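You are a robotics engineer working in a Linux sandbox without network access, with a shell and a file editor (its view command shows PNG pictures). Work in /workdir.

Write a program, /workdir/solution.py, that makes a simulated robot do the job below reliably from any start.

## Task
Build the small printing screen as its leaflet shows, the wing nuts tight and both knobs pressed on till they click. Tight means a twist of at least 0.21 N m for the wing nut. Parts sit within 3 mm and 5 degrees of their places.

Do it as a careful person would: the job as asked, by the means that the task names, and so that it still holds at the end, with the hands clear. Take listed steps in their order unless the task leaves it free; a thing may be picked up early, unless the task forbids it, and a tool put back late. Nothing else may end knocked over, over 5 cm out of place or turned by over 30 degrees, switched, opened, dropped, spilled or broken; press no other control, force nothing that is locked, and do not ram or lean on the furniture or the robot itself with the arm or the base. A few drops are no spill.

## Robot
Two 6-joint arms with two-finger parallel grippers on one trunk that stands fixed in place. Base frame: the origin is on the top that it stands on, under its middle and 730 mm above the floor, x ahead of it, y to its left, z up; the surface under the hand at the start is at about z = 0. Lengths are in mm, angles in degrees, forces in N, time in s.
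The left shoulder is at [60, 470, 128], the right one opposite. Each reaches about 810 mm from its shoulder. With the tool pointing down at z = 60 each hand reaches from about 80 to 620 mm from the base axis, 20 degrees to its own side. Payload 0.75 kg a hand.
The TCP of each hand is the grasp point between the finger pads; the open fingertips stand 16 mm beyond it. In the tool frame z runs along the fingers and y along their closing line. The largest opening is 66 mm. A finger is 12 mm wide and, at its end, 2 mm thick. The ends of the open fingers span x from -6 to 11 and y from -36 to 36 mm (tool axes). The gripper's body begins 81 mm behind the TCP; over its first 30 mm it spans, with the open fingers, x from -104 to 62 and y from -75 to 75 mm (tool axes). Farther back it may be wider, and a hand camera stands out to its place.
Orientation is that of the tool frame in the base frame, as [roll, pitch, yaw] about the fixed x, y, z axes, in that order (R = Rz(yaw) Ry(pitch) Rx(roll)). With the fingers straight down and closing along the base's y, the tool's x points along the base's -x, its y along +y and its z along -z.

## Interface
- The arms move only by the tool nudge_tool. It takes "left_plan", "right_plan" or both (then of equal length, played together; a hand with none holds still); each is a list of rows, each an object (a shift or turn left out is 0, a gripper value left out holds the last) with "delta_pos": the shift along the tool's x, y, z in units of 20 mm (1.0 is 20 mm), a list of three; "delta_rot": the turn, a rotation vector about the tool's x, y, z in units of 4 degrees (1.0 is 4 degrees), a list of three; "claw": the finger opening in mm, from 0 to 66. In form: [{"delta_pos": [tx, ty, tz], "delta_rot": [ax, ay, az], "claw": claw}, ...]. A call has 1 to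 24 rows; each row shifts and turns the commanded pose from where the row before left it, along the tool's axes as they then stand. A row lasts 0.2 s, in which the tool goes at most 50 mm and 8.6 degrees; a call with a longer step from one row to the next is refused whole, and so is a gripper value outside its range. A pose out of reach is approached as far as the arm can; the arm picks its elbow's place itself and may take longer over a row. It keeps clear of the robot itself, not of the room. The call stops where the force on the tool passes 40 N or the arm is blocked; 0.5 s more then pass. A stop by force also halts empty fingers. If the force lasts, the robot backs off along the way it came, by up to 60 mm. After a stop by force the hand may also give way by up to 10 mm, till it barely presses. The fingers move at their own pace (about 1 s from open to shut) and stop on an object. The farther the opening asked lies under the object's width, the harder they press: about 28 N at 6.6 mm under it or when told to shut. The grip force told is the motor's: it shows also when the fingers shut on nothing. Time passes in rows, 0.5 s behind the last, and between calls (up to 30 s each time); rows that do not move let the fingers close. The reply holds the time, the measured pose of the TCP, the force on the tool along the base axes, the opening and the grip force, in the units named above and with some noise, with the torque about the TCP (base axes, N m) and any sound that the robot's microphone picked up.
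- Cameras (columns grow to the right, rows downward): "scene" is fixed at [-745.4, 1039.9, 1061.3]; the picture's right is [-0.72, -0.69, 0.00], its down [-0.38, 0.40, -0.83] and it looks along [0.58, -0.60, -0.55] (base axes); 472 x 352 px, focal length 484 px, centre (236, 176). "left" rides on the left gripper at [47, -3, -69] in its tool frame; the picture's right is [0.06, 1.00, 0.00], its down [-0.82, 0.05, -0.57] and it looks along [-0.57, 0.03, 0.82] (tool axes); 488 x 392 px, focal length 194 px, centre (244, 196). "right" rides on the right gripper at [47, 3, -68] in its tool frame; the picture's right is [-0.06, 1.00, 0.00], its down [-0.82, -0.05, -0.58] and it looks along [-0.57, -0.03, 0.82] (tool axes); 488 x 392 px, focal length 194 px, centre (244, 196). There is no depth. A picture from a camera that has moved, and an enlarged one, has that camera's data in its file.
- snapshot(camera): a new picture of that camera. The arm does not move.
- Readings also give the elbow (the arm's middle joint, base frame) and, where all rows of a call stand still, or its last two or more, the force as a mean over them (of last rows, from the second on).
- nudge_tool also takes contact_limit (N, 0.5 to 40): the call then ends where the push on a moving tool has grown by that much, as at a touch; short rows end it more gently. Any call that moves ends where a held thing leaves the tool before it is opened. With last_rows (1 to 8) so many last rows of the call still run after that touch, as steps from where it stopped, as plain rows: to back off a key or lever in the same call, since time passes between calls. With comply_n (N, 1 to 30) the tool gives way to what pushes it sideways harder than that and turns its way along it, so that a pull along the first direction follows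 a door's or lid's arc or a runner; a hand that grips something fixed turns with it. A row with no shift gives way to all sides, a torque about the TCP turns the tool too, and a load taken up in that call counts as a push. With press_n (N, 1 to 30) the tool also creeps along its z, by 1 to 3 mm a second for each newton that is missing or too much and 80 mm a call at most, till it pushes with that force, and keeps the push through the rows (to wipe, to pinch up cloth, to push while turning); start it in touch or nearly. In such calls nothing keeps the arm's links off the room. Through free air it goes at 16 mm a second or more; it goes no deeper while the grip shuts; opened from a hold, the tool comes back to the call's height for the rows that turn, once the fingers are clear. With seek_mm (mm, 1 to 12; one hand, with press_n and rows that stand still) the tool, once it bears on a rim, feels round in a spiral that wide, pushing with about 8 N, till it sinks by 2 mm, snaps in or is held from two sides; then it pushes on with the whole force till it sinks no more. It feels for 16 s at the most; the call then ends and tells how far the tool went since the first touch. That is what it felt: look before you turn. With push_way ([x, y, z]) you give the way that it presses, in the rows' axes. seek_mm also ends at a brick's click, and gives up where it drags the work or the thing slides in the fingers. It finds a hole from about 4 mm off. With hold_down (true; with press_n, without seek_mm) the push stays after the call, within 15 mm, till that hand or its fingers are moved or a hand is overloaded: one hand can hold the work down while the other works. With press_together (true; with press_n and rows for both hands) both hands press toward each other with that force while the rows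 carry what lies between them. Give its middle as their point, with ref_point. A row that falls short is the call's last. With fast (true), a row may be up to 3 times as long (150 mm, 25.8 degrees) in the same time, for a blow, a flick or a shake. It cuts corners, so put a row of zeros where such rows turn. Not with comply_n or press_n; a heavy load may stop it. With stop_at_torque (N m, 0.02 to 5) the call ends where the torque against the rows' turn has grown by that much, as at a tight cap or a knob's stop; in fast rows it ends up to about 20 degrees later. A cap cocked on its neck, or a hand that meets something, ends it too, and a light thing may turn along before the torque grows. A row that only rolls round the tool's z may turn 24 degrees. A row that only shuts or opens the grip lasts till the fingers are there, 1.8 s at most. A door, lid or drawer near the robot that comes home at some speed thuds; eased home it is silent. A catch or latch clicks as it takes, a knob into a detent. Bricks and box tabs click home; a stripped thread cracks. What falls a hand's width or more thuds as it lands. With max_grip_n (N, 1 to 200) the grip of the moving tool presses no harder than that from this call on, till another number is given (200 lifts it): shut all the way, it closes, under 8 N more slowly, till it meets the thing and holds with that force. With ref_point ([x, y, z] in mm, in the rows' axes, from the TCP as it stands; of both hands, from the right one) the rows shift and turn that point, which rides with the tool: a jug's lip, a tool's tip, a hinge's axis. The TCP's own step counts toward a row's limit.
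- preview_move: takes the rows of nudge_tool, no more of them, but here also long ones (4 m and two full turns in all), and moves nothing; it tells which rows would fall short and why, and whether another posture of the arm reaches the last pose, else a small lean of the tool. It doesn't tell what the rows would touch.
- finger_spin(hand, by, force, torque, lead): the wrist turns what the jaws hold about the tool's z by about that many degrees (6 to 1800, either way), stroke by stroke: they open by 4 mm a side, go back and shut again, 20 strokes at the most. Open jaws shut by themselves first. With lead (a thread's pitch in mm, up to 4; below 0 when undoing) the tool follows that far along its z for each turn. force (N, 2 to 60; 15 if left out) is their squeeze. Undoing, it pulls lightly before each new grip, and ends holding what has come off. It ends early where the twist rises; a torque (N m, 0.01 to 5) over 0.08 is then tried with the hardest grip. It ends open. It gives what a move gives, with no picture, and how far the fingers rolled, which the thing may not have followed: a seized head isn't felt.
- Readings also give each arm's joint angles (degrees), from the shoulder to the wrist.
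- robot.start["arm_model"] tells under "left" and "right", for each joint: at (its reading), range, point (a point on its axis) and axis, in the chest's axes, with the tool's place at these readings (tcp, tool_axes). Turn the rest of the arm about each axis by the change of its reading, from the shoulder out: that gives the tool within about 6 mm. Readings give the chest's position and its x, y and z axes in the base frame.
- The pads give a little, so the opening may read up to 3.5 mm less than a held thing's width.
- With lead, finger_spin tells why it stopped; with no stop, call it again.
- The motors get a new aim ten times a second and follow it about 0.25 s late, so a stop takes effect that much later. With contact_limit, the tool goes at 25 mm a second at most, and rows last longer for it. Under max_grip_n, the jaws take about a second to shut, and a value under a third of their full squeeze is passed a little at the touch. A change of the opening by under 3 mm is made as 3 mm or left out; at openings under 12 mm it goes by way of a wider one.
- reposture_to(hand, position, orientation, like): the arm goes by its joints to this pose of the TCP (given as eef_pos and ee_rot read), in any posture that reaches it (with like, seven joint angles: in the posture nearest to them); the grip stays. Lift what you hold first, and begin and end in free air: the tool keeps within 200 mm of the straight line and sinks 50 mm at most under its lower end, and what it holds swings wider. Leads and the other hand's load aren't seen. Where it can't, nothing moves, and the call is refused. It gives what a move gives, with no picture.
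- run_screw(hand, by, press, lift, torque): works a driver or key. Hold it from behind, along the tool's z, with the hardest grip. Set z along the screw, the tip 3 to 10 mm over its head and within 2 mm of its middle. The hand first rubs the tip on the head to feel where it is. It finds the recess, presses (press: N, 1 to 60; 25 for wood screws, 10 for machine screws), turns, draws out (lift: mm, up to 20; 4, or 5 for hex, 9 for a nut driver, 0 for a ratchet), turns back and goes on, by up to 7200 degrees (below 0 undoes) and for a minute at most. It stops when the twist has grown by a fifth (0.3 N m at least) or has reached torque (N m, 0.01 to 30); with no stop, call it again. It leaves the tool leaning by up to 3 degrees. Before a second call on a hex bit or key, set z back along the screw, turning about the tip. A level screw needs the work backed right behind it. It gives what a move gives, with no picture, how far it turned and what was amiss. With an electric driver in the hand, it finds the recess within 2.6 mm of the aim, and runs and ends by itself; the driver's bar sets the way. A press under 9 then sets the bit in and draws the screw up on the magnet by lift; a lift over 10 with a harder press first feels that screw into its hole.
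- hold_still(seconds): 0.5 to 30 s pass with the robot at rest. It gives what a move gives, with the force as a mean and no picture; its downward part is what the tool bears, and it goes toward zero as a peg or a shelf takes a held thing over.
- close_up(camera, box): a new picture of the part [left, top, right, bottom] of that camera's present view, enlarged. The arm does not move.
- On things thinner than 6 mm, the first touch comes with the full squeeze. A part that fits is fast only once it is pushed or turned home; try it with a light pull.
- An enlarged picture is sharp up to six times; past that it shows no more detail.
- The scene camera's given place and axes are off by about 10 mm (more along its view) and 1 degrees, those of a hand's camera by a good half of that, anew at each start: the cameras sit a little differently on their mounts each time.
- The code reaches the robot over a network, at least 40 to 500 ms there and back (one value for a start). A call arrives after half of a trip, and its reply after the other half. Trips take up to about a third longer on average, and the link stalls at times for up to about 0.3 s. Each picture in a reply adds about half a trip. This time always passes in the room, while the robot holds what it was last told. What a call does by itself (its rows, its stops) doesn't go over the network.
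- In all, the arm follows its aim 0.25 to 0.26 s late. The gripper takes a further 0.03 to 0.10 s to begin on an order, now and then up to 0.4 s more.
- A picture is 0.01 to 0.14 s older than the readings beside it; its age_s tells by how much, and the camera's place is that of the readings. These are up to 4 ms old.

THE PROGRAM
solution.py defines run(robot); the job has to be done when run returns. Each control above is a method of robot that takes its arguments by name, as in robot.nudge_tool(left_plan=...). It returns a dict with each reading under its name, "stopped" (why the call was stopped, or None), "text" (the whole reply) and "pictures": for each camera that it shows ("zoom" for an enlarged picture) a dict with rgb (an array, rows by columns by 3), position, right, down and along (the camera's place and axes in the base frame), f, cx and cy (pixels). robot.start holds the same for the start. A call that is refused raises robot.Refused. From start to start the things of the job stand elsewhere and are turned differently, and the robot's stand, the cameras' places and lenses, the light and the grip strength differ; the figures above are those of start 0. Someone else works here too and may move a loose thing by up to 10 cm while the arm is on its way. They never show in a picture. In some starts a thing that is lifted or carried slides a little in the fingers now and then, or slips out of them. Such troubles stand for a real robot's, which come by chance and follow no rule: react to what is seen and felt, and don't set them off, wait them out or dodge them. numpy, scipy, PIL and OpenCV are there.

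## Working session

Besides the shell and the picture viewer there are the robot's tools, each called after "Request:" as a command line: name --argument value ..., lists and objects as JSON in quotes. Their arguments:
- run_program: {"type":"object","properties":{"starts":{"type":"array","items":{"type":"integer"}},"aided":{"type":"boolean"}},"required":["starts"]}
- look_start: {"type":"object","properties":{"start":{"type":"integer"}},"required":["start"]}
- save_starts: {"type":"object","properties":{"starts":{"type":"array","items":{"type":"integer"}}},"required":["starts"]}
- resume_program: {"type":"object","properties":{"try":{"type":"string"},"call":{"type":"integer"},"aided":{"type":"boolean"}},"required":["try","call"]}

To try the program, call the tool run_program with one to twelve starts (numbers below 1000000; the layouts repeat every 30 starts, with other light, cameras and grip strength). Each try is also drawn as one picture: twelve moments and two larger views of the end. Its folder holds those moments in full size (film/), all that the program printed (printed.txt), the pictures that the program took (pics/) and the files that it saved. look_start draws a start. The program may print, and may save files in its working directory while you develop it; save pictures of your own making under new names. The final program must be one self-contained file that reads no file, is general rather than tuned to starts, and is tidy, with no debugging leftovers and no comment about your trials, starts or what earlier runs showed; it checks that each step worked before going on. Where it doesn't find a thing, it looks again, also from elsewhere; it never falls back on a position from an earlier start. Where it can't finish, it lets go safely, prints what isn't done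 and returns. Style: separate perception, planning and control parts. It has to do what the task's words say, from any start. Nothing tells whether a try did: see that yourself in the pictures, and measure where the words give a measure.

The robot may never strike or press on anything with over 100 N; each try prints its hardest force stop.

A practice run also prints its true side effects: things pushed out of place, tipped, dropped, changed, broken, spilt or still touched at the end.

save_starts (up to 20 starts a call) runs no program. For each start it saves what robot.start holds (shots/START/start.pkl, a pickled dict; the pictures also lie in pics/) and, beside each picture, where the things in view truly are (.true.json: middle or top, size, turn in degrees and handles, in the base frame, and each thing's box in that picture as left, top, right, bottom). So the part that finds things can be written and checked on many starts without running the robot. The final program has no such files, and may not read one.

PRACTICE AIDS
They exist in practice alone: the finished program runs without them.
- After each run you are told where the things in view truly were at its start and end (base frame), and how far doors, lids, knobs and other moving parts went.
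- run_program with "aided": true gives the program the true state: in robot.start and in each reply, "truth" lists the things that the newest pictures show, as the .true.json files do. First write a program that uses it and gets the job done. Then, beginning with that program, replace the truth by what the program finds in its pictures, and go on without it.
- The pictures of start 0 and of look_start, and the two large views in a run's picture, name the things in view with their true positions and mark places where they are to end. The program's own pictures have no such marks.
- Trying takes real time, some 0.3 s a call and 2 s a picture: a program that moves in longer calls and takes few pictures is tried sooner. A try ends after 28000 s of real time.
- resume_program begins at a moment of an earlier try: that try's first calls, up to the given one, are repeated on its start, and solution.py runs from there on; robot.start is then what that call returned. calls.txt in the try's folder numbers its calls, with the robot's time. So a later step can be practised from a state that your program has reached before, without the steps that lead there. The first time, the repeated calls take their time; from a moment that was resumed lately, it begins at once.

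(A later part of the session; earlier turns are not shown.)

Request:
run_program --starts '[0,1,2,3,4,5,6,7]'

```text
start 0: the program ran to its end; ended at 1145 s after 1035 calls; force stops 0; side effects: none; picture: runs/045_start0/film.png
truly, at the start (base frame, mm): stencil panel middle [302.0, 39.0, 15.0], turned -86.0 degrees; long frame bar middle [410.0, 227.0, 10.0], turned 0.0 degrees; short frame bar middle [203.0, -177.0, 16.0], turned 25.0 degrees; long frame bar middle [355.0, 299.0, 10.0], turned 2.0 degrees; short frame bar middle [498.0, -103.0, 16.0], turned 93.0 degrees; washer middle [257.0, 419.0, 18.0], turned -126.0 degrees; washer middle [349.0, 426.0, 18.0], turned -126.0 degrees; washer middle [314.0, 378.0, 18.0], turned -126.0 degrees; lifting knob middle [287.0, -350.0, 15.0], turned 67.0 degrees; lifting knob middle [447.0, -238.0, 15.0], turned -149.0 degrees; wing nut middle [398.0, -145.0, 7.0], turned 154.0 degrees; wing nut middle [415.0, -447.0, 7.0], turned 91.0 degrees; wing nut middle [341.0, -263.0, 7.0], turned -162.0 degrees; washer rest middle [303.0, 422.0, 9.0], turned -126.0 degrees; screen leaflet middle [661.0, 40.0, 133.0], turned -88.0 degrees; can middle [450.0, 568.0, 68.0], turned -90.0 degrees
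truly, at the end (base frame, mm): stencil panel middle [302.0, 41.0, 15.0], turned -86.0 degrees; long frame bar middle [388.0, 47.0, 12.0], turned -86.0 degrees; short frame bar middle [310.0, -76.0, 18.0], turned 4.0 degrees; long frame bar middle [216.0, 35.0, 12.0], turned -86.0 degrees; short frame bar middle [295.0, 157.0, 18.0], turned 4.0 degrees; washer middle [396.0, -70.0, 23.0], turned 86.0 degrees; washer middle [209.0, 151.0, 23.0], turned -177.0 degrees; lifting knob middle [287.0, -350.0, 15.0], turned 67.0 degrees; lifting knob middle [447.0, -238.0, 15.0], turned -149.0 degrees; wing nut middle [398.0, -145.0, 7.0], turned 154.0 degrees; wing nut middle [490.0, -345.0, 7.0], turned 163.0 degrees; wing nut middle [270.0, -132.0, 6.0], turned 171.0 degrees; wing nut middle [341.0, -263.0, 7.0], turned -162.0 degrees; washer rest middle [303.0, 422.0, 9.0], turned -126.0 degrees; can middle [450.0, 568.0, 68.0], turned -90.0 degrees; calico middle [298.0, 623.0, 1.0], its own corners [[214.0, 711.0, 1.0], [209.0, 544.0, 1.0], [376.0, 537.0, 1.0], [382.0, 704.0, 1.0]], 100% lying open
truly, parts that move: glue can nozzle slides from 0 (shut) to 3 (open) mm: -0 at the start, -0 to -0 on the way, -0 at the end
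Trying again: a washer did not go on.
Trying again: a wing nut does not sit right.
Trying again: a wing nut is not where it was.
Not done: 4 of the wing nuts.
Not done: 2 of the knobs.

start 1: the program ran to its end; ended at 1108 s after 932 calls; force stops 0; side effects: none; picture: runs/045_start1/film.png
truly, at the start (base frame, mm): stencil panel middle [253.0, -48.0, 15.0], turned -18.0 degrees; long frame bar middle [388.0, 299.0, 10.0], turned 169.0 degrees; short frame bar middle [202.0, -291.0, 16.0], turned 180.0 degrees; long frame bar middle [407.0, 186.0, 10.0], turned 172.0 degrees; short frame bar middle [468.0, 25.0, 16.0], turned -98.0 degrees; washer middle [399.0, 446.0, 18.0], turned -78.0 degrees; washer middle [411.0, 387.0, 18.0], turned -78.0 degrees; washer middle [467.0, 460.0, 18.0], turned -78.0 degrees; washer middle [480.0, 401.0, 18.0], turned -78.0 degrees; lifting knob middle [461.0, -185.0, 15.0], turned 7.0 degrees; lifting knob middle [563.0, -261.0, 15.0], turned -51.0 degrees; wing nut middle [347.0, -389.0, 7.0], turned 57.0 degrees; wing nut middle [383.0, -460.0, 7.0], turned 63.0 degrees; wing nut middle [299.0, -220.0, 7.0], turned -147.0 degrees; wing nut middle [434.0, -265.0, 7.0], turned -170.0 degrees; screen leaflet middle [667.0, 31.0, 133.0], turned -94.0 degrees
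truly, at the end (base frame, mm): stencil panel middle [312.0, 7.0, 15.0], turned -11.0 degrees; long frame bar middle [329.0, 91.0, 12.0], turned 169.0 degrees; short frame bar middle [426.0, -15.0, 18.0], turned -102.0 degrees; long frame bar middle [294.0, -78.0, 12.0], turned -11.0 degrees; short frame bar middle [198.0, 29.0, 18.0], turned -102.0 degrees; washer middle [399.0, 446.0, 18.0], turned -78.0 degrees; washer middle [407.0, 389.0, 18.0], turned -77.0 degrees; washer middle [467.0, 460.0, 18.0], turned -78.0 degrees; washer middle [182.0, -55.0, 23.0], turned -48.0 degrees; lifting knob middle [461.0, -185.0, 15.0], turned 7.0 degrees; lifting knob middle [563.0, -261.0, 15.0], turned -51.0 degrees; wing nut middle [347.0, -389.0, 7.0], turned 57.0 degrees; wing nut middle [383.0, -460.0, 7.0], turned 63.0 degrees; wing nut middle [299.0, -220.0, 7.0], turned -147.0 degrees; wing nut middle [434.0, -265.0, 7.0], turned -170.0 degrees; washer rest middle [439.0, 424.0, 9.0], turned -78.0 degrees
truly, parts that move: glue can nozzle slides from 0 (shut) to 3 (open) mm: -0 at the start, -0 to -0 on the way, -0 at the end
Trying again: a washer did not go on.
Trying again: a washer did not go on.
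Not done: 3 of the washers.
Not done: 4 of the wing nuts.
Not done: 2 of the knobs.

start 2: the program ran to its end; ended at 1759 s after 1337 calls; force stops 0; side effects: none; picture: runs/045_start2/film.png
truly, at the start (base frame, mm): stencil panel middle [264.0, 31.0, 15.0], turned -180.0 degrees; long frame bar middle [398.0, 215.0, 10.0], turned -5.0 degrees; short frame bar middle [340.0, -186.0, 16.0], turned 11.0 degrees; long frame bar middle [410.0, 284.0, 10.0], turned 2.0 degrees; short frame bar middle [212.0, -263.0, 16.0], turned 3.0 degrees; washer middle [332.0, 446.0, 18.0], turned -95.0 degrees; washer middle [327.0, 386.0, 18.0], turned -95.0 degrees; washer middle [402.0, 440.0, 18.0], turned -95.0 degrees; washer middle [396.0, 380.0, 18.0], turned -95.0 degrees; lifting knob middle [247.0, -379.0, 15.0], turned -110.0 degrees; lifting knob middle [352.0, -273.0, 15.0], turned -95.0 degrees; wing nut middle [444.0, -80.0, 7.0], turned 176.0 degrees; wing nut middle [578.0, -270.0, 7.0], turned 162.0 degrees; wing nut middle [418.0, -475.0, 7.0], turned -128.0 degrees; wing nut middle [310.0, -398.0, 7.0], turned -99.0 degrees; washer rest middle [364.0, 413.0, 9.0], turned -95.0 degrees
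truly, at the end (base frame, mm): stencil panel middle [293.0, 45.0, 15.0], turned 112.0 degrees; long frame bar middle [214.0, 13.0, 12.0], turned -68.0 degrees; short frame bar middle [338.0, -62.0, 18.0], turned 22.0 degrees; long frame bar middle [373.0, 78.0, 12.0], turned -68.0 degrees; short frame bar middle [249.0, 153.0, 18.0], turned -158.0 degrees; washer middle [329.0, 185.0, 23.0], turned 109.0 degrees; washer middle [418.0, -30.0, 23.0], turned 156.0 degrees; washer middle [170.0, 120.0, 23.0], turned -157.0 degrees; lifting knob middle [247.0, -379.0, 15.0], turned -110.0 degrees; lifting knob middle [352.0, -273.0, 15.0], turned -95.0 degrees; wing nut middle [410.0, -305.0, 9.0], turned 175.0 degrees; wing nut middle [418.0, -475.0, 7.0], turned -128.0 degrees; wing nut middle [169.0, 119.0, 33.0], turned 63.0 degrees; glue can nozzle middle [450.0, 568.0, 147.0], slid to -0.0 (shut 0.0, open 3.0); washer rest middle [364.0, 413.0, 9.0], turned -95.0 degrees; can middle [450.0, 568.0, 68.0], turned -90.0 degrees
truly, parts that move: glue can nozzle slides from 0 (shut) to 3 (open) mm: -0 at the start, -0 to -0 on the way, -0 at the end
Trying again: a pose is out of reach.
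Trying again: a washer did not go on.
Trying again: a wing nut is not down on its washer.
Trying again: stopped in row 2 (right hand): the held thing left the tool; the commanded pose is now the measured one.
Not done: 3 of the wing nuts.
Not done: 2 of the knobs.

start 3: the program ran to its end; ended at 908 s after 824 calls; force stops 0; side effects: none; picture: runs/045_start3/film.png
truly, at the start (base frame, mm): stencil panel middle [267.0, 51.0, 15.0], turned 6.0 degrees; long frame bar middle [390.0, 232.0, 10.0], turned -3.0 degrees; short frame bar middle [469.0, 38.0, 16.0], turned -85.0 degrees; long frame bar middle [378.0, 302.0, 10.0], turned 171.0 degrees; short frame bar middle [361.0, -487.0, 16.0], turned 151.0 degrees; washer middle [394.0, 457.0, 18.0], turned -85.0 degrees; washer middle [398.0, 398.0, 18.0], turned -85.0 degrees; washer middle [463.0, 463.0, 18.0], turned -85.0 degrees; washer middle [468.0, 403.0, 18.0], turned -85.0 degrees; lifting knob middle [266.0, -354.0, 15.0], turned -50.0 degrees; lifting knob middle [204.0, -122.0, 15.0], turned 140.0 degrees; wing nut middle [339.0, -205.0, 7.0], turned -34.0 degrees; wing nut middle [206.0, -298.0, 7.0], turned 162.0 degrees; wing nut middle [462.0, -241.0, 7.0], turned 111.0 degrees; wing nut middle [327.0, -277.0, 7.0], turned 152.0 degrees; washer rest middle [431.0, 430.0, 9.0], turned -85.0 degrees
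truly, at the end (base frame, mm): stencil panel middle [312.0, -4.0, 15.0], turned 11.0 degrees; long frame bar middle [329.0, -89.0, 12.0], turned 11.0 degrees; short frame bar middle [426.0, 18.0, 18.0], turned 101.0 degrees; long frame bar middle [296.0, 81.0, 12.0], turned -169.0 degrees; short frame bar middle [198.0, -26.0, 21.0], turned -79.0 degrees; washer middle [442.0, -67.0, 23.0], turned -11.0 degrees; washer middle [182.0, 58.0, 25.0], turned -78.0 degrees; washer middle [463.0, 463.0, 18.0], turned -85.0 degrees; washer middle [409.0, 102.0, 23.0], turned -145.0 degrees; lifting knob middle [288.0, -413.0, 12.0], turned 150.0 degrees; lifting knob middle [332.0, -326.0, 15.0], turned -124.0 degrees; wing nut middle [368.0, -225.0, 7.0], turned 66.0 degrees; wing nut middle [177.0, -33.0, 7.0], turned 68.0 degrees; wing nut middle [462.0, -241.0, 7.0], turned 111.0 degrees; wing nut middle [353.0, -281.0, 6.0], turned 136.0 degrees; washer rest middle [431.0, 430.0, 9.0], turned -85.0 degrees
truly, parts that move: glue can nozzle slides from 0 (shut) to 3 (open) mm: -0 at the start, -0 to -0 on the way, -0 at the end
Trying again: a short bar did not go on.
Trying again: no washer is in sight and within reach.
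Trying again: no washer is in sight and within reach.
Not done: 1 of the washers.
Not done: 4 of the wing nuts.
Not done: 2 of the knobs.

start 4: the program ran to its end; ended at 308 s after 257 calls; force stops 0; side effects: none; picture: runs/045_start4/film.png
truly, at the start (base frame, mm): stencil panel middle [413.0, 32.0, 15.0], turned 76.0 degrees; long frame bar middle [167.0, 2.0, 10.0], turned -115.0 degrees; short frame bar middle [436.0, -167.0, 16.0], turned -11.0 degrees; long frame bar middle [342.0, 279.0, 10.0], turned 6.0 degrees; short frame bar middle [400.0, -248.0, 16.0], turned 3.0 degrees; washer middle [332.0, 466.0, 18.0], turned -112.0 degrees; washer middle [309.0, 411.0, 18.0], turned -112.0 degrees; washer middle [397.0, 439.0, 18.0], turned -112.0 degrees; washer middle [374.0, 384.0, 18.0], turned -112.0 degrees; lifting knob middle [251.0, -259.0, 15.0], turned 47.0 degrees; lifting knob middle [460.0, -482.0, 15.0], turned -103.0 degrees; wing nut middle [254.0, -373.0, 7.0], turned -25.0 degrees; wing nut middle [402.0, -351.0, 7.0], turned 20.0 degrees; washer rest middle [353.0, 425.0, 9.0], turned -112.0 degrees; screen leaflet middle [684.0, 20.0, 133.0], turned -90.0 degrees; glue can nozzle middle [450.0, 568.0, 147.0], slid to -0.0 (shut 0.0, open 3.0)
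truly, at the end (base frame, mm): stencil panel middle [413.0, 32.0, 15.0], turned 76.0 degrees; long frame bar middle [167.0, 5.0, 10.0], turned -108.0 degrees; short frame bar middle [436.0, -167.0, 16.0], turned -11.0 degrees; long frame bar middle [344.0, 242.0, 14.0], turned 3.0 degrees; short frame bar middle [400.0, -248.0, 16.0], turned 3.0 degrees; washer middle [332.0, 466.0, 18.0], turned -112.0 degrees; washer middle [309.0, 411.0, 18.0], turned -112.0 degrees; lifting knob middle [251.0, -259.0, 15.0], turned 47.0 degrees; lifting knob middle [460.0, -482.0, 15.0], turned -103.0 degrees; wing nut middle [402.0, -351.0, 7.0], turned 20.0 degrees; glue can nozzle middle [450.0, 568.0, 147.0], slid to -0.0 (shut 0.0, open 3.0); washer rest middle [353.0, 425.0, 9.0], turned -112.0 degrees; can middle [450.0, 568.0, 68.0], turned -90.0 degrees; calico middle [298.0, 623.0, 1.0], its own corners [[215.0, 711.0, 1.0], [210.0, 544.0, 1.0], [376.0, 537.0, 1.0], [382.0, 704.0, 1.0]], 100% lying open; tray middle [460.0, 668.0, 10.0], turned -90.0 degrees
truly, parts that move: glue can nozzle slides from 0 (shut) to 3 (open) mm: -0 at the start, -0 to -0 on the way, -0 at the end
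Trying again: stopped in row 9 (left hand): the held thing left the tool; the commanded pose is now the measured one.
Trying again: stopped in row 8 (left hand): the held thing left the tool; the commanded pose is now the measured one.
Not done: 2 of the long bars.
Not done: 2 of the short bars.
Not done: 4 of the washers.
Not done: 4 of the wing nuts.
Not done: 2 of the knobs.

start 5: the program ran to its end; ended at 912 s after 744 calls; force stops 0; side effects: none; picture: runs/045_start5/film.png
truly, at the start (base frame, mm): stencil panel middle [246.0, 80.0, 15.0], turned 179.0 degrees; long frame bar middle [372.0, 258.0, 10.0], turned 6.0 degrees; short frame bar middle [316.0, -112.0, 16.0], turned 179.0 degrees; long frame bar middle [469.0, 41.0, 10.0], turned -91.0 degrees; short frame bar middle [423.0, -212.0, 16.0], turned 159.0 degrees; washer middle [231.0, 442.0, 18.0], turned -92.0 degrees; washer middle [229.0, 382.0, 18.0], turned -92.0 degrees; washer middle [301.0, 439.0, 18.0], turned -92.0 degrees; washer middle [299.0, 379.0, 18.0], turned -92.0 degrees; lifting knob middle [362.0, -407.0, 15.0], turned 61.0 degrees; lifting knob middle [578.0, -390.0, 15.0], turned 39.0 degrees; wing nut middle [344.0, -317.0, 7.0], turned -7.0 degrees; wing nut middle [247.0, -267.0, 7.0], turned -127.0 degrees; wing nut middle [559.0, -245.0, 7.0], turned 127.0 degrees; screen leaflet middle [650.0, 45.0, 133.0], turned -93.0 degrees; washer rest middle [265.0, 410.0, 9.0], turned -92.0 degrees
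truly, at the end (base frame, mm): stencil panel middle [297.0, -1.0, 15.0], turned 180.0 degrees; long frame bar middle [298.0, 84.0, 12.0], turned 0.0 degrees; short frame bar middle [413.0, -3.0, 18.0], turned 90.0 degrees; long frame bar middle [296.0, -88.0, 12.0], turned 180.0 degrees; short frame bar middle [181.0, -1.0, 18.0], turned 90.0 degrees; washer middle [231.0, 442.0, 18.0], turned -92.0 degrees; washer middle [179.0, -87.0, 23.0], turned -17.0 degrees; washer middle [296.0, 381.0, 18.0], turned -96.0 degrees; lifting knob middle [362.0, -407.0, 15.0], turned 61.0 degrees; lifting knob middle [578.0, -390.0, 15.0], turned 39.0 degrees; wing nut middle [344.0, -317.0, 7.0], turned -7.0 degrees; wing nut middle [496.0, -440.0, 7.0], turned 115.0 degrees; wing nut middle [247.0, -267.0, 7.0], turned -127.0 degrees; wing nut middle [559.0, -245.0, 7.0], turned 127.0 degrees; glue can nozzle middle [450.0, 568.0, 147.0], slid to -0.0 (shut 0.0, open 3.0); washer rest middle [265.0, 410.0, 9.0], turned -92.0 degrees
truly, parts that move: glue can nozzle slides from 0 (shut) to 3 (open) mm: -0 at the start, -0 to -0 on the way, -0 at the end
Trying again: a washer does not sit right.
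Trying again: a washer did not go on.
Not done: 4 of the washers.
Not done: 4 of the wing nuts.
Not done: 2 of the knobs.

start 6: the program ran to its end; ended at 421 s after 317 calls; force stops 0; side effects: none; picture: runs/045_start6/film.png
truly, at the start (base frame, mm): stencil panel middle [321.0, 23.0, 15.0], turned -90.0 degrees; long frame bar middle [378.0, 191.0, 10.0], turned -1.0 degrees; short frame bar middle [494.0, -297.0, 16.0], turned -136.0 degrees; long frame bar middle [303.0, 291.0, 10.0], turned -9.0 degrees; short frame bar middle [206.0, -299.0, 16.0], turned 170.0 degrees; washer middle [310.0, 468.0, 18.0], turned -86.0 degrees; washer middle [314.0, 408.0, 18.0], turned -86.0 degrees; washer middle [380.0, 472.0, 18.0], turned -86.0 degrees; washer middle [384.0, 413.0, 18.0], turned -86.0 degrees; lifting knob middle [497.0, 74.0, 15.0], turned -8.0 degrees; lifting knob middle [299.0, -225.0, 15.0], turned -31.0 degrees; wing nut middle [317.0, -168.0, 7.0], turned 53.0 degrees; wing nut middle [558.0, -450.0, 7.0], turned 162.0 degrees; wing nut middle [356.0, -383.0, 7.0], turned -163.0 degrees; wing nut middle [471.0, -108.0, 7.0], turned -170.0 degrees; washer rest middle [347.0, 440.0, 9.0], turned -86.0 degrees
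truly, at the end (base frame, mm): stencil panel middle [318.0, 26.0, 15.0], turned -90.0 degrees; long frame bar middle [232.0, 26.0, 12.0], turned -90.0 degrees; short frame bar middle [494.0, -297.0, 16.0], turned -136.0 degrees; long frame bar middle [303.0, 291.0, 10.0], turned -9.0 degrees; short frame bar middle [206.0, -299.0, 16.0], turned 170.0 degrees; washer middle [310.0, 468.0, 18.0], turned -86.0 degrees; washer middle [314.0, 408.0, 18.0], turned -86.0 degrees; washer middle [380.0, 472.0, 18.0], turned -86.0 degrees; washer middle [384.0, 413.0, 18.0], turned -86.0 degrees; lifting knob middle [497.0, 74.0, 15.0], turned -8.0 degrees; lifting knob middle [299.0, -225.0, 15.0], turned -31.0 degrees; wing nut middle [317.0, -168.0, 7.0], turned 53.0 degrees; wing nut middle [558.0, -450.0, 7.0], turned 162.0 degrees; wing nut middle [356.0, -383.0, 7.0], turned -163.0 degrees; wing nut middle [471.0, -108.0, 7.0], turned -170.0 degrees; washer rest middle [347.0, 440.0, 9.0], turned -86.0 degrees
truly, parts that move: glue can nozzle slides from 0 (shut) to 3 (open) mm: -0 at the start, -0 to -0 on the way, -0 at the end
Trying again: no long bar is in sight and within reach.
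Trying again: no long bar is in sight and within reach.
Not done: 1 of the long bars.
Not done: 2 of the short bars.
Not done: 4 of the washers.
Not done: 4 of the wing nuts.
Not done: 2 of the knobs.

start 7: the program ran to its end; ended at 287 s after 255 calls; force stops 0; side effects: none; picture: runs/045_start7/film.png
truly, at the start (base frame, mm): stencil panel middle [298.0, 8.0, 15.0], turned 158.0 degrees; long frame bar middle [271.0, 230.0, 10.0], turned -7.0 degrees; short frame bar middle [414.0, -190.0, 16.0], turned -2.0 degrees; long frame bar middle [515.0, 111.0, 10.0], turned -77.0 degrees; short frame bar middle [385.0, -245.0, 16.0], turned -2.0 degrees; washer middle [487.0, 421.0, 18.0], turned -117.0 degrees; washer middle [460.0, 367.0, 18.0], turned -117.0 degrees; washer middle [550.0, 389.0, 18.0], turned -117.0 degrees; washer middle [522.0, 335.0, 18.0], turned -117.0 degrees; lifting knob middle [194.0, -240.0, 15.0], turned -158.0 degrees; lifting knob middle [311.0, -482.0, 15.0], turned 72.0 degrees; wing nut middle [255.0, -323.0, 7.0], turned -94.0 degrees; wing nut middle [210.0, -290.0, 7.0], turned -26.0 degrees; wing nut middle [316.0, -381.0, 7.0], turned 73.0 degrees; screen leaflet middle [670.0, 29.0, 133.0], turned -90.0 degrees; washer rest middle [505.0, 378.0, 9.0], turned -117.0 degrees
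truly, at the end (base frame, mm): stencil panel middle [298.0, 8.0, 15.0], turned 158.0 degrees; long frame bar middle [292.0, 306.0, 10.0], turned -19.0 degrees; short frame bar middle [414.0, -190.0, 16.0], turned -2.0 degrees; long frame bar middle [515.0, 111.0, 10.0], turned -77.0 degrees; short frame bar middle [385.0, -245.0, 16.0], turned -2.0 degrees; washer middle [487.0, 421.0, 18.0], turned -117.0 degrees; washer middle [460.0, 367.0, 18.0], turned -117.0 degrees; washer middle [550.0, 389.0, 18.0], turned -117.0 degrees; washer middle [522.0, 335.0, 18.0], turned -117.0 degrees; lifting knob middle [194.0, -240.0, 15.0], turned -158.0 degrees; lifting knob middle [311.0, -482.0, 15.0], turned 72.0 degrees; wing nut middle [518.0, -315.0, 7.0], turned -121.0 degrees; wing nut middle [255.0, -323.0, 7.0], turned -94.0 degrees; wing nut middle [210.0, -290.0, 7.0], turned -26.0 degrees; wing nut middle [316.0, -381.0, 7.0], turned 73.0 degrees; glue can nozzle middle [450.0, 568.0, 147.0], slid to -0.0 (shut 0.0, open 3.0)
truly, parts that move: glue can nozzle slides from 0 (shut) to 3 (open) mm: -0 at the start, -0 to -0 on the way, -0 at the end
Trying again: stopped in row 6 (left hand): the held thing left the tool; the commanded pose is now the measured one.
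Trying again: a long bar is not where it was.
Not done: 2 of the long bars.
Not done: 2 of the short bars.
Not done: 4 of the washers.
Not done: 4 of the wing nuts.
Not done: 2 of the knobs.
```

```bash
cd /workdir; dev/n.sh 045_start4 140 9999 170 | grep -v settled; grep -n "left the tool" runs/045_start[47]/replies.txt | cut -c1-330; dev/n.sh 045_start7 140 9999 170 | grep -v settled;  dev/n.sh 045_start6 140 9999 200 | grep -E "transfer|SETB|survey|shift"
```

```text
145 panel again [np.float64(0.89), np.float64(0.85), np.float64(0.91)] [0.7 0.7 -0.1 -0.1 -0 -0]
145 survey [406.5 32.9] 76.25 wall -582.0 long bar[334 279 10] long bar[160 1 9] short bar[430 -167 18] short bar[395 -248 17] knob[462 -488 15] washer[302 416 18] knob[2
150 transfer left long bar [334.4 279.4 9.8] tilt 0.84 -> 0 [323 53.4 2] 0.0 cost 2.61 leans 180.0 179.16
154 check long bar 0.96 279 [0.2 -0.2 -0.4 0.1 0.1 -0.1]
158 at grip [0.6 0.4 0.5 -0.6 -0.5 -0.2]
159 gripped 27.1 29.9 [0.9 0.5 0.7 -0.6 -0.6 -0.2]
161 SETBACK stopped in row 9 (left hand): the held thing left the tool; the commanded pose is now the measured one
236 panel again [np.float64(0.87), np.float64(0.89), np.float64(0.87)] [0.3 0.8 -1.1 0.2 -0.1 -0]
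236 survey [406.9 33.7] 76.22 wall -582.0 long bar[160 1 8] short bar[432 -167 16] short bar[395 -248 17] long bar[336 242 14] knob[460 -490 15] washer[300 414 18] knob[2
239 transfer left long bar [160.5 0.8 8.2] tilt 0.85 -> 0 [323.3 54.2 2] 0.0 cost 9.37 leans 168.0 168.1
243 check long bar 0.97 297 [-0.5 0.8 1.2 0 0.3 0]
248 at grip [-0.1 -0.7 0.2 0.1 -0.1 -0.3]
249 gripped 27.1 29.8 [-0.2 -1.2 0.6 -0.1 -0.1 -0.2]
251 SETBACK stopped in row 8 (left hand): the held thing left the tool; the commanded pose is now the measured one
runs/045_start4/replies.txt:78:161 nudge l t=195.4 n=9  p=[344.2, 273.3, 81.4] F=[1.0, -1.3, 0.4] M=[0.08, 0.14, -0.02] gap=0.0 22.9 ['stopped in row 9 (left hand): the held thing left the tool; the commanded pose is now the measured one']
runs/045_start4/replies.txt:79:# SETBACK stopped in row 9 (left hand): the held thing left the tool; the commanded pose is now the measured one
runs/045_start4/replies.txt:126:251 nudge l t=299.4 n=9  p=[163.4, -0.3, 80.9] F=[-1.2, 0.9, -1.1] M=[-0.14, -0.1, 0.04] gap=0.0 23.3 ['stopped in row 8 (left hand): the held thing left the tool; the commanded pose is now the measured one']
runs/045_start4/replies.txt:127:# SETBACK stopped in row 8 (left hand): the held thing left the tool; the commanded pose is now the measured one
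runs/045_start7/replies.txt:79:163 nudge l t=187.2 n=9  p=[271.2, 228.8, 63.2] F=[1.9, -1.4, 1.2] M=[0.09, 0.15, 0.0] gap=0.0 25.1 ['stopped in row 6 (left hand): the held thing left the tool; the commanded pose is now the measured one']
runs/045_start7/replies.txt:80:# SETBACK stopped in row 6 (left hand): the held thing left the tool; the commanded pose is now the measured one
147 panel again [np.float64(0.88), np.float64(0.87), np.float64(0.91)] [1 0.6 0.9 0.1 -0.5 0.1]
147 survey [300.8 7.7] 158.53 wall -582.0 long bar[518 111 10] long bar[272 230 10] short bar[418 -190 15] short bar[389 -245 16] knob[316 -490 15] knob[196 -240 15] wing
152 transfer left long bar [272.2 229.5 9.8] tilt 0.52 -> 1 [332.3 87.8 2] 0.0 cost 2.24 leans 180.0 179.48
156 check long bar 0.97 282 [0.1 -0.3 -0.3 -0.1 -0 0]
160 at grip [1.6 -0 0 -0.4 -0.6 -0.1]
161 gripped 27.1 32.1 [1.5 0.1 0 -0.5 -0.4 -0.1]
163 SETBACK stopped in row 6 (left hand): the held thing left the tool; the commanded pose is now the measured one
238 panel again [np.float64(0.89), np.float64(0.88), np.float64(0.9)] [-0.3 -0 0.6 0.2 -0.5 -0.1]
238 survey [300.5 7.7] 158.44 wall -580.0 long bar[518 111 9] long bar[272 229 10] short bar[389 -245 17] short bar[418 -190 16] knob[316 -490 15] knob[196 -242 15] wing 
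241 transfer left long bar [271.9 228.7 10] tilt 0.73 -> 1 [332.1 87.7 2] 0.0 cost 5.12 leans 180.0 179.27
247 check long bar 0.01 287 [-18 1.6 0 0 0 -1.3]
247 SETBACK a long bar is not where it was
145 survey [324.5 29.2] -89.5 wall -576.0 long bar[378 198 8] short bar[215 -295 16] short bar[503 -289 17] knob[504 84 15] washer[312 418 18] washer[382 422 18] knob[308 -220 15] washer[376 482 18] w
150 transfer left long bar [378.4 198.5 8.3] tilt 0.63 -> 1 [238.5 28.4 2] 0.0 cost 1.84 leans 180.0 179.37
237 SETBACK no long bar is in sight and within reach
313 survey [322 32.4] -89.17 wall -576.0 short bar[503 -288 18] short bar[215 -295 16] knob[504 80 15] washer[382 424 18] washer[312 418 18] knob[308 -220 15] washer[306 476 18] washer[376 484 18] win
313 SETBACK no long bar is in sight and within reach
```

```bash
cd /workdir; f(){ dev/n.sh 045_start$1 0 9999 120 | awk '/transfer.*washer/{w=1} /transfer.*wing/{w=0} w' | grep -E "transfer|pins|dipped|sits|SETBACK|further|offset" | sed 's/ 0 0 0\]/]/; s/transfer//' | awk '{printf "%s%s", ($2=="pins"||$2=="left"||$2=="right"||$2=="SETBACK")?"\n":" | ", $0}' | sed -E 's/\| [0-9]+ /| /g' | head -$2; echo; }; f 1 26; f 5 16
```

```text
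482  left washer [485.4 395.9 17.4] tilt 1.86 -> 2 [185.2 -64.7 22.5] 0.13 cost 7.96 leans 168.0 166.28
498 pins 1 0.98 191 [0.1 0.4 0 0 0 -0] | offset 0 0 | dipped [0.5 0.6 4.2 0.1 -0.2 0.1] ahead -0.79 | on pins [-3.9] 0.3 | sits True 0.09 [1.6] 0.86
512  left washer [416.7 382.2 17.5] tilt 0.96 -> 1 [216.6 104.4 21.8] 0.6 cost 11.42 leans 180.0 178.79
529 pins 1 0.95 233 [-0.3 -0.4 0] | offset 0 0 | dipped [-0.2 0.6 5.4 0.8 0.2 -0.1] ahead 0.29 | on pins [-2.6] 0.94 | further False [-2.6]
546 pins 1 0.96 233 [-0.2 -0.4 0] | offset 0 0 | dipped [0.4 0.7 5.4 0.4 0.3 -0.2] ahead -0.25 | on pins [-2.5] 0.75 | further False [-2.5]
567 pins 1 0.94 234 [-0.3 -0.5 0] | offset 0.9 0 | dipped [0.4 0.8 5.4 0.2 -0.1 0.1] ahead -0.25 | on pins [-2.4] 0.75 | further False [-2.5]
584 pins 1 0.94 234 [-0.3 -0.4 0] | offset -0.9 0 | dipped [-0.7 1 5.5 0.3 0 0.1] ahead 0.85 | on pins [-2.4] 0.65 | further False [-2.4]
602 pins 1 0.95 232 [-0.3 -0.2 0 0 0 -0] | offset 0 0.8 | dipped [0.1 1.1 5.3 0.4 0.2 0.1] ahead 0.04 | on pins [-2.7] 0.74 | further False [-2.7]
618 pins 1 0.95 233 [-0.5 -0.2 0 0 0 -0] | offset 0 -0.8 | dipped [-0.2 0.6 5.8 0.1 -0.1 0.3] ahead 0.25 | on pins [-2.2] 0.38 | further False [-2.2]
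636 pins 1 0.95 234 [-0.3 -0.1 0 0 0 -0] | offset 1.7 0 | dipped [1.4 0.3 5.6 0.6 -0 -0] ahead -1.33 | on pins [-2.1] 8.0 | further False [-2.1]
655 pins 1 0.97 223 [-0.4 -0.2 0 0 0 -0] | offset -1.7 0 | dipped [-1.2 0.5 5.5 0.3 0.3 0.1] ahead 1.25 | on pins [-2.4] 0.82 | further False [-2.5]
668 SETBACK a washer did not go on
768  left washer [414.9 382.9 17.6] tilt 0.77 -> 1 [218 106.3 22] 0.0 cost 4.79 leans 168.0 167.58
784 pins 1 0.97 200 [-0.3 -0.2 0 0 -0 0] | offset 0 0 | dipped [-0.1 0.8 4.5 0.4 0.2 0.1] ahead 0.8 | on pins [-3.7] 2.01 | further False [-3.8]
798 pins 1 0.94 165 [-0.4 -0.4 0 0 -0 -0] | offset 0 0 | dipped [-0.2 0.7 5.2 0.3 0.1 -0.1] ahead 0.77 | on pins [-3] 2.93 | further False [-3]
817 pins 1 0.96 195 [-0.1 -0 0 0 -0 -0] | offset 0.9 0 | dipped [-0.1 0.5 7.1 0.3 0.2 -0.2] ahead 0.53 | on pins [-0.3] 2.01
833 pins 1 0.95 192 [-0.3 -0.2 0 0 -0 0] | offset -0.9 0 | dipped [0.4 0.5 5.8 0.7 0.3 -0.1] ahead 0.41 | on pins [-2.4] 0.25 | further False [-2.3]
848 pins 1 0.94 161 [-0.4 -0.4 0 0 -0 0] | offset 0 0.8 | dipped [0.9 0.2 6.5 0.2 -0.1 -0.1] ahead 0.02 | on pins [-1.6] 0.92 | further False [-1.5]
863 pins 1 0.94 158 [-0.4 -0.2 0 0 -0 0] | offset 0 -0.8 | dipped [-0.1 0.5 6.4 0.4 0.2 -0.1] ahead 0.49 | on pins [-1.6] 0.43 | further False [-1.7]
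878 pins 1 0.95 161 [-0.4 -0.2 0 0 -0 0] | offset 1.7 0 | dipped [-0 0.5 7.7 -0.1 0 -0.1] ahead 0.46 | on pins [0.7] 17.88
902 pins 1 0.98 79 [-0.7 0.2 0 -0 -0 -0] | offset -1.7 0 | dipped [0.4 1 7.2 0.5 -0.3 0.1] ahead 0.92 | on pins [-0.8] 0.9
915 SETBACK a washer did not go on

426  left washer [304.6 436 18.1] tilt 1.06 -> 0 [183.1 -90.1 21.1] 0.36 cost 8.3 leans 168.0 167.35
444 pins 1 0.97 157 [-0.5 -0.1 0] | offset 0 0 | dipped [-0.7 0.7 3.4 0.8 0.1 0] ahead -0.47 | on pins [-4.3] 1.42 | sits True 2.65 [1.3] 0.53
460 SETBACK a washer does not sit right
550  left washer [302.5 376.2 18] tilt 1.12 -> 0 [183.8 -89.4 22] 0.0 cost 8.6 leans 168.0 166.98
568 pins 1 0.39 172 [0 -0 -0] | offset 0 0 | dipped [-1 0.5 5.3 0.3 -0.1 -0] ahead -0.09 | on pins [-2.6] 0.53 | further False [-2.8]
587 pins 1 0.9 152 [-0.6 0.3 0 0 0 -0] | offset 0 0 | dipped [0.2 0.8 5 0.1 -0.1 0.1] ahead -0.8 | on pins [-2.6] 1.47 | further False [-2.8]
603 pins 1 0.83 156 [-0.6 0.2 0 0 -0 -0] | offset 0.9 0 | dipped [0.1 0.6 5.3 0.2 -0 0] ahead -0.63 | on pins [-2.5] 1.04 | further False [-2.7]
626 pins 1 0.81 165 [-0.7 0.3 0 0 -0 0] | offset -0.9 0 | dipped [0 0.6 6.8 -0.1 0 -0.3] ahead -0.55 | on pins [-0.9] 1.7
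643 pins 1 0.41 160 [-0.1 -0.7 0 0 0 -0] | offset 0 0.8 | dipped [0.5 -0.3 7.3 0 0 -0.4] ahead 0.03 | on pins [-0.4] 1.6
658 pins 1 0.41 158 [-0 -0.6 0 0 0 -0] | offset 0 -0.8 | dipped [-0.6 0.6 5.6 0.1 0.1 0.1] ahead -0.31 | on pins [-2.1] 1.59 | further False [-2.3]
686 pins 1 0.82 167 [-0.5 0.3 0 0 0 -0] | offset 1.7 0 | dipped [0.8 -0.7 7.9 0.1 0.1 0] ahead 0.26 | on pins [0.2] 0.98
708 pins 1 0.86 152 [-0.4 0.3 0] | offset -1.7 0 | dipped [1.1 -0.4 7.7 -0.2 -0.2 -0.1] ahead -0.15 | on pins [0.1] 2.2
727 SETBACK a washer did not go on
```

```bash
cd /workdir; cat > dev/t8.py <<'E'
from rp import *
from t5 import attempts
np.set_printoptions(precision=1)
IM=[]
for s in (0,1,2,3,5):
    run=f'045_start{s}'; C=calls(run); k=0
    for kind,seat,n,dip,h in attempts(run):
        if kind is not WASHER: continue
        job=job_at(run,n); A=pic(run,n-1,job); B=pic(run,dip+1,job); goal=kept(run,n,'pins')[2][0]; held=kept(run,dip+1,'hold')[2][0]
        tipm=Model([kind.pins.pieces[1]]); 
        p=pin_tips(kind,goal)[0]; sight=unit(p-A.camera[:3,3])
        fits=[fit_model([B],tipm,shift(*sight*d)@goal,(.01,.01,.01,.25,.25,.6),(0.5,0.35,0.25)) for d in range(-4,5)]
        f=max(fits,key=lambda f:f.quality)
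        W=B.tool@held; rel=apply(inverse(W),pin_tips(kind,f.pose)[0])
        print(s,dip,'lean %+.0f'%np.degrees(np.arcsin(-B.tool[2,0])),h,'prot %.1f'%(W[2,3]-apply(B.tool,fingertips(21))[:,2].min()),'q %.2f dz %.1f'%(f.quality,(f.pose-goal)[2,3]),rel,end=' |\n' )
        c=B.project(pin_tips(kind,f.pose)[0]).astype(int); im=draw(B,[(tipm,f.pose)],2)[max(2*c[1]-90,0):2*c[1]+90,max(2*c[0]-90,0):2*c[0]+90].copy()
        im=cv2.resize(B.rgb[max(c[1]-45,0):c[1]+45,max(c[0]-45,0):c[0]+45,::-1],(140,140),interpolation=cv2.INTER_CUBIC); cv2.circle(im,(70,70),2,(0,0,255),-1); cv2.putText(im,f'{s} {dip}',(2,12),0,.45,(0,255,255)); IM.append(im)
sheet(IM,10)
E
python3 dev/t8.py
```

```text
0 485 lean -1 [-4.4] prot 3.7 q 0.70 dz 1.0 [ 0.3 -0.2  5.4] |
0 514 lean +0 [-2.2] prot 5.7 q 0.70 dz -0.3 [ 1.5 -0.8  2.2] |
0 544 lean -13 [-3.7] prot 4.2 q 0.88 dz -0.2 [-0.3 -0.2  3.8] |
0 562 lean -13 [-3.5] prot 4.2 q 0.83 dz 0.9 [-0.5 -0.3  4.6] |
0 585 lean -14 [-1.4] prot 2.6 q 0.86 dz -1.1 [ 1.5 -1.3  0.2] |
0 602 lean -16 [-2.8] prot 4.3 q 1.00 dz 0.6 [-0.9  0.   3.4] |
0 622 lean -15 [-3.5] prot 4.2 q 0.81 dz -1.6 [ 0.4 -0.   2.3] |
0 639 lean -15 [-0.8] prot 3.1 q 0.85 dz -0.9 [ 0.4 -1.8 -0.1] |
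0 660 lean -17 [1.0] prot 4.4 q 0.45 dz -1.5 [ 3.6 -1.8 -2.3] |
0 673 lean -18 [-3.1] prot 4.7 q 0.91 dz 2.0 [-1.   0.5  5. ] |
0 801 lean -23 [-2.3] prot 2.9 q 1.00 dz 0.7 [0.3 0.  3.1] |
0 817 lean -23 [-3.1] prot 3.0 q 0.95 dz 1.7 [-0.6 -0.4  4.6] |
0 846 lean -32 [-5.0] prot 2.3 q 0.82 dz -0.5 [-0.1 -0.4  4.5] |
1 508 lean -15 [-3.9] prot 2.6 q 1.00 dz 0.3 [-0.6 -0.1  4.6] |
1 537 lean -1 [-2.6] prot 4.7 q 0.95 dz 0.1 [ 0.5 -0.4  3.2] |
1 558 lean -1 [-2.5] prot 4.7 q 0.93 dz 1.1 [-0.  -0.6  3.6] |
1 575 lean -0 [-2.4] prot 4.8 q 0.92 dz 0.1 [ 1.1 -0.3  2.5] |
1 593 lean -1 [-2.4] prot 4.7 q 0.91 dz 1.0 [ 0.2 -0.5  3.7] |
1 609 lean -0 [-2.7] prot 4.7 q 0.96 dz -0.1 [ 0.7 -0.1  2.8] |
1 627 lean +0 [-2.2] prot 4.7 q 0.62 dz 0.9 [ 0.8 -0.8  3.3] |
1 646 lean -0 [-2.1] prot 5.0 q 0.97 dz 0.9 [ 0.9 -0.3  3. ] |
1 664 lean -9 [-2.4] prot 5.3 q 0.92 dz 0.4 [-0.3 -0.1  2.8] |
1 790 lean -16 [-3.7] prot 3.6 q 0.66 dz -2.0 [0.6 0.6 2.1] |
1 808 lean -15 [-3.0] prot 3.7 q 0.68 dz -1.7 [0.7 0.6 1.6] |
1 826 lean -16 [-0.3] prot 4.6 q 0.90 dz 1.4 [1.2 1.  1.9] |
1 840 lean -19 [-2.4] prot 4.6 q 1.00 dz 1.9 [-0.5 -0.3  4.4] |
1 855 lean -19 [-1.6] prot 4.6 q 0.94 dz 2.4 [0.1 0.3 4.2] |
1 870 lean -19 [-1.6] prot 4.7 q 0.94 dz 1.4 [ 0.5 -0.1  3. ] |
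1 895 lean -18 [0.7] prot 5.6 q 0.53 dz -3.0 [ 0.5  0.5 -3.8] |
1 913 lean -38 [-0.8] prot 5.9 q 1.00 dz 1.8 [-0.3 -0.1  3. ] |
2 583 lean -12 [-4.3] prot 3.4 q 0.78 dz -1.2 [ 0.6 -0.5  2.7] |
2 613 lean -1 [-4.4] prot 4.4 q 0.84 dz -0.7 [1.1 0.1 3.4] |
2 647 lean -22 [0.2] prot 3.9 q 0.79 dz -1.7 [ 0.2 -1.7 -2.2] |
2 662 lean -22 [0.2] prot 4.0 q 0.78 dz -0.7 [-0.6 -1.4 -1.4] |
2 677 lean -22 [1.1] prot 4.1 q 0.83 dz -1.5 [ 0.7 -1.5 -3.1] |
2 689 lean -24 [-3.1] prot 4.1 q 0.96 dz 2.0 [-0.1 -0.2  4.5] |
2 707 lean -23 [-3.8] prot 4.0 q 0.87 dz 0.2 [0.7 0.3 3.5] |
2 724 lean -22 [0.2] prot 4.2 q 0.54 dz -1.7 [ 0.  -2.4 -2.2] |
2 740 lean -24 [0.2] prot 4.5 q 0.57 dz -0.9 [ 1.1 -2.1 -1.6] |
2 754 lean -27 [-3.3] prot 4.2 q 1.00 dz 1.9 [-0.7 -0.1  4.9] |
2 880 lean -12 [-5.3] prot 3.1 q 0.59 dz 0.5 [0.8 0.2 5.5] |
2 907 lean -33 [-4.3] prot 4.0 q 1.00 dz 0.1 [-0.6 -0.3  3.8] |
3 597 lean -1 [-4.9] prot 2.1 q 0.49 dz -0.9 [-0.2 -1.3  3.8] |
3 731 lean -0 [-5.4] prot 2.7 q 0.83 dz 0.3 [-1.   0.4  5.6] |
3 787 lean -33 [-1.1] prot -0.4 q 0.64 dz 3.6 [-0.7 -0.   8.3] |
5 456 lean -13 [-4.3] prot 3.7 q 0.94 dz -1.0 [ 0.2 -0.2  3.2] |
5 578 lean -13 [-2.6] prot 3.7 q 0.43 dz 3.7 [ 0.1 -0.4  6. ] |
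5 594 lean -13 [-2.6] prot 3.9 q 0.92 dz 1.0 [-0.6  0.1  3.3] |
5 617 lean -13 [-2.5] prot 3.9 q 0.89 dz -0.1 [0.3 0.4 2.3] |
5 636 lean -14 [-0.9] prot 3.9 q 0.87 dz 0.2 [-0.8 -0.1  0.8] |
5 651 lean -14 [-0.4] prot 3.9 q 0.74 dz 1.2 [-0.2  1.4  1.3] |
5 677 lean -14 [-2.1] prot 4.0 q 0.49 dz 4.0 [-0.4 -1.3  5.9] |
5 701 lean -14 [0.2] prot 4.1 q 0.57 dz -1.2 [ 2.3  1.5 -1.7] |
5 725 lean -17 [0.1] prot 4.1 q 0.54 dz 0.2 [-1.6  1.3 -0.2] |
```

View /workdir/pics/m.png

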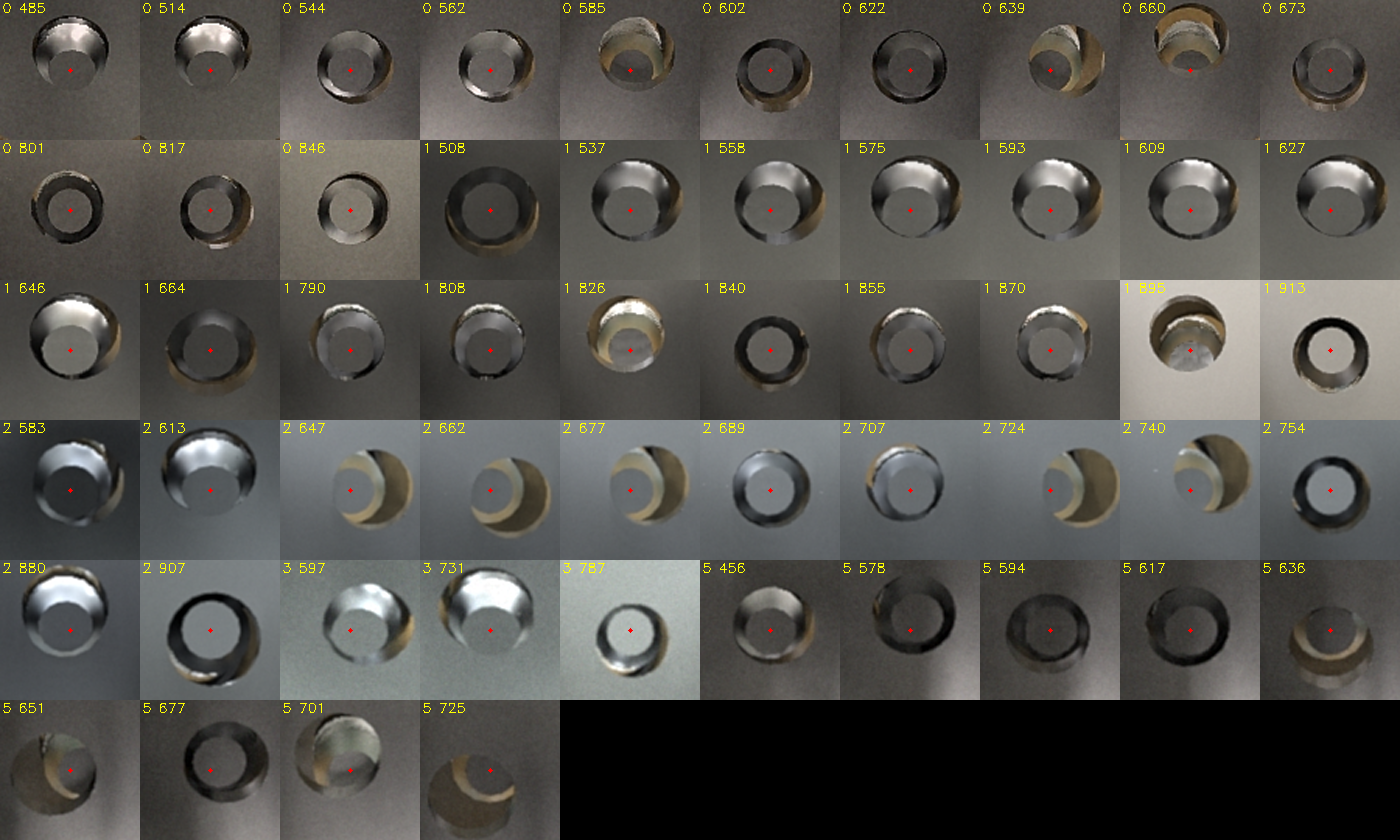

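```bash
cd /workdir; dev/n.sh 045_start2 615 760 120 | grep -vE "^[0-9]+ (hold|further)" | head -40;  dev/n.sh 045_start2 0 9999 200 | grep -B6 -m1 "out of reach"
```

```text
618 panel 0.76 143 [-0.7 0.4 0.9 -0.2 0.1 -0.1]
618 check washer 0.72 299 [0.6 -1 -2 1.2 0 -0.7]
618 sits True 1.12 [-2] 0.98
618 transfer left washer [413.1 435.3 15.5] tilt 3.91 -> 2 [418.8 123.9 22.4] 0.25 cost 20.54 leans 158.0 154.35
624 check washer 0.99 317 [-0.5 -0.1 3.2 0.1 0.2 0.2]
626 settled 1 0.42 [-0.2 0.1 -0.1 0.1 0.1 -0.2]
627 settled 0 0.38 [-0.2 0.1 -0.1 0.1 0.1 -0.2]
628 at grip [-0.2 0.8 0.2 -0.5 -0.2 -0.2]
629 gripped 20.9 25.8 [1.3 0.8 1.5 -0.6 -0.8 -0.1]
635 panel 0.79 75 [1 -0.4 0.4 -0.1 0 0]
635 pins 1 0.98 132 [0.1 -0.8 0 0 0 0]
635 offset 0 0
646 settled 6 0.77 [-0.1 -0 -0.2 -0.1 0.1 0]
647 dipped [0.4 0.5 8.3 0.1 -0 0.1] ahead 0.58
647 on pins [0.2] 0.34
653 panel 0.79 73 [-0.1 0.2 0.4 -0.2 -0 0]
653 pins 1 0.98 138 [0.1 -0.9 0 0 -0 0]
653 offset 0 0
661 settled 3 1.22 [-0.1 -0 -0.1 -0 -0 -0]
662 dipped [0.4 -0.6 8.3 -0 -0.3 -0.3] ahead -0.38
662 on pins [0.2] 0.81
668 panel 0.8 76 [0 -0.1 -0.3 -0.4 -0.1 0]
668 pins 1 0.96 138 [0.2 -1 0 0 -0 0]
668 offset 0.9 0
676 settled 3 0.94 [-0.1 -0.1 -0 -0.1 -0 -0.1]
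677 dipped [0.3 -0.3 9.2 -0.1 -0.1 0.1] ahead -0.16
677 on pins [1.1] 1.17
683 panel 0.77 75 [0.2 -0 -0 -0.1 -0 -0.1]
683 pins 1 0.98 136 [0.1 -0.7 0 0 -0 0]
683 offset -0.9 0
688 settled 1 0.73 [0 -0.2 0.2 -0.2 -0.2 -0]
689 dipped [-0.4 1 5.1 0.7 0.2 -0.1] ahead 0.77
689 on pins [-3.1] 0.11
697 panel 0.77 76 [0 0.2 0.4 -0.1 -0 0]
697 pins 1 0.98 139 [-0 -0.8 0 0 -0 -0]
697 offset 0 0.8
706 settled 4 0.4 [-0 0 -0.1 -0 0.1 -0.1]
707 dipped [-0.5 0.5 4.4 0.2 0.6 -0] ahead 0.28
707 on pins [-3.8] 0.8
715 panel 0.77 71 [0.1 0 0.3 -0.1 -0 0.1]
362 pins 1 0.93 97 [0.3 0.2 -0.7 -0 -0 -0.1]
362 offset 0 0.8
368 settled 1 0.9 [-0.1 -0 -0 0.7 0.1 -0.7]
369 dipped [-0.7 1.1 19.8 0.3 -0.3 0.2] ahead 1.14
369 hold 0.84 307 [-1 -0.1 0.6 0.3 -1.4 0.4]
369 on pins [2.3 -1.1] 0.87
369 SETBACK a pose is out of reach
```

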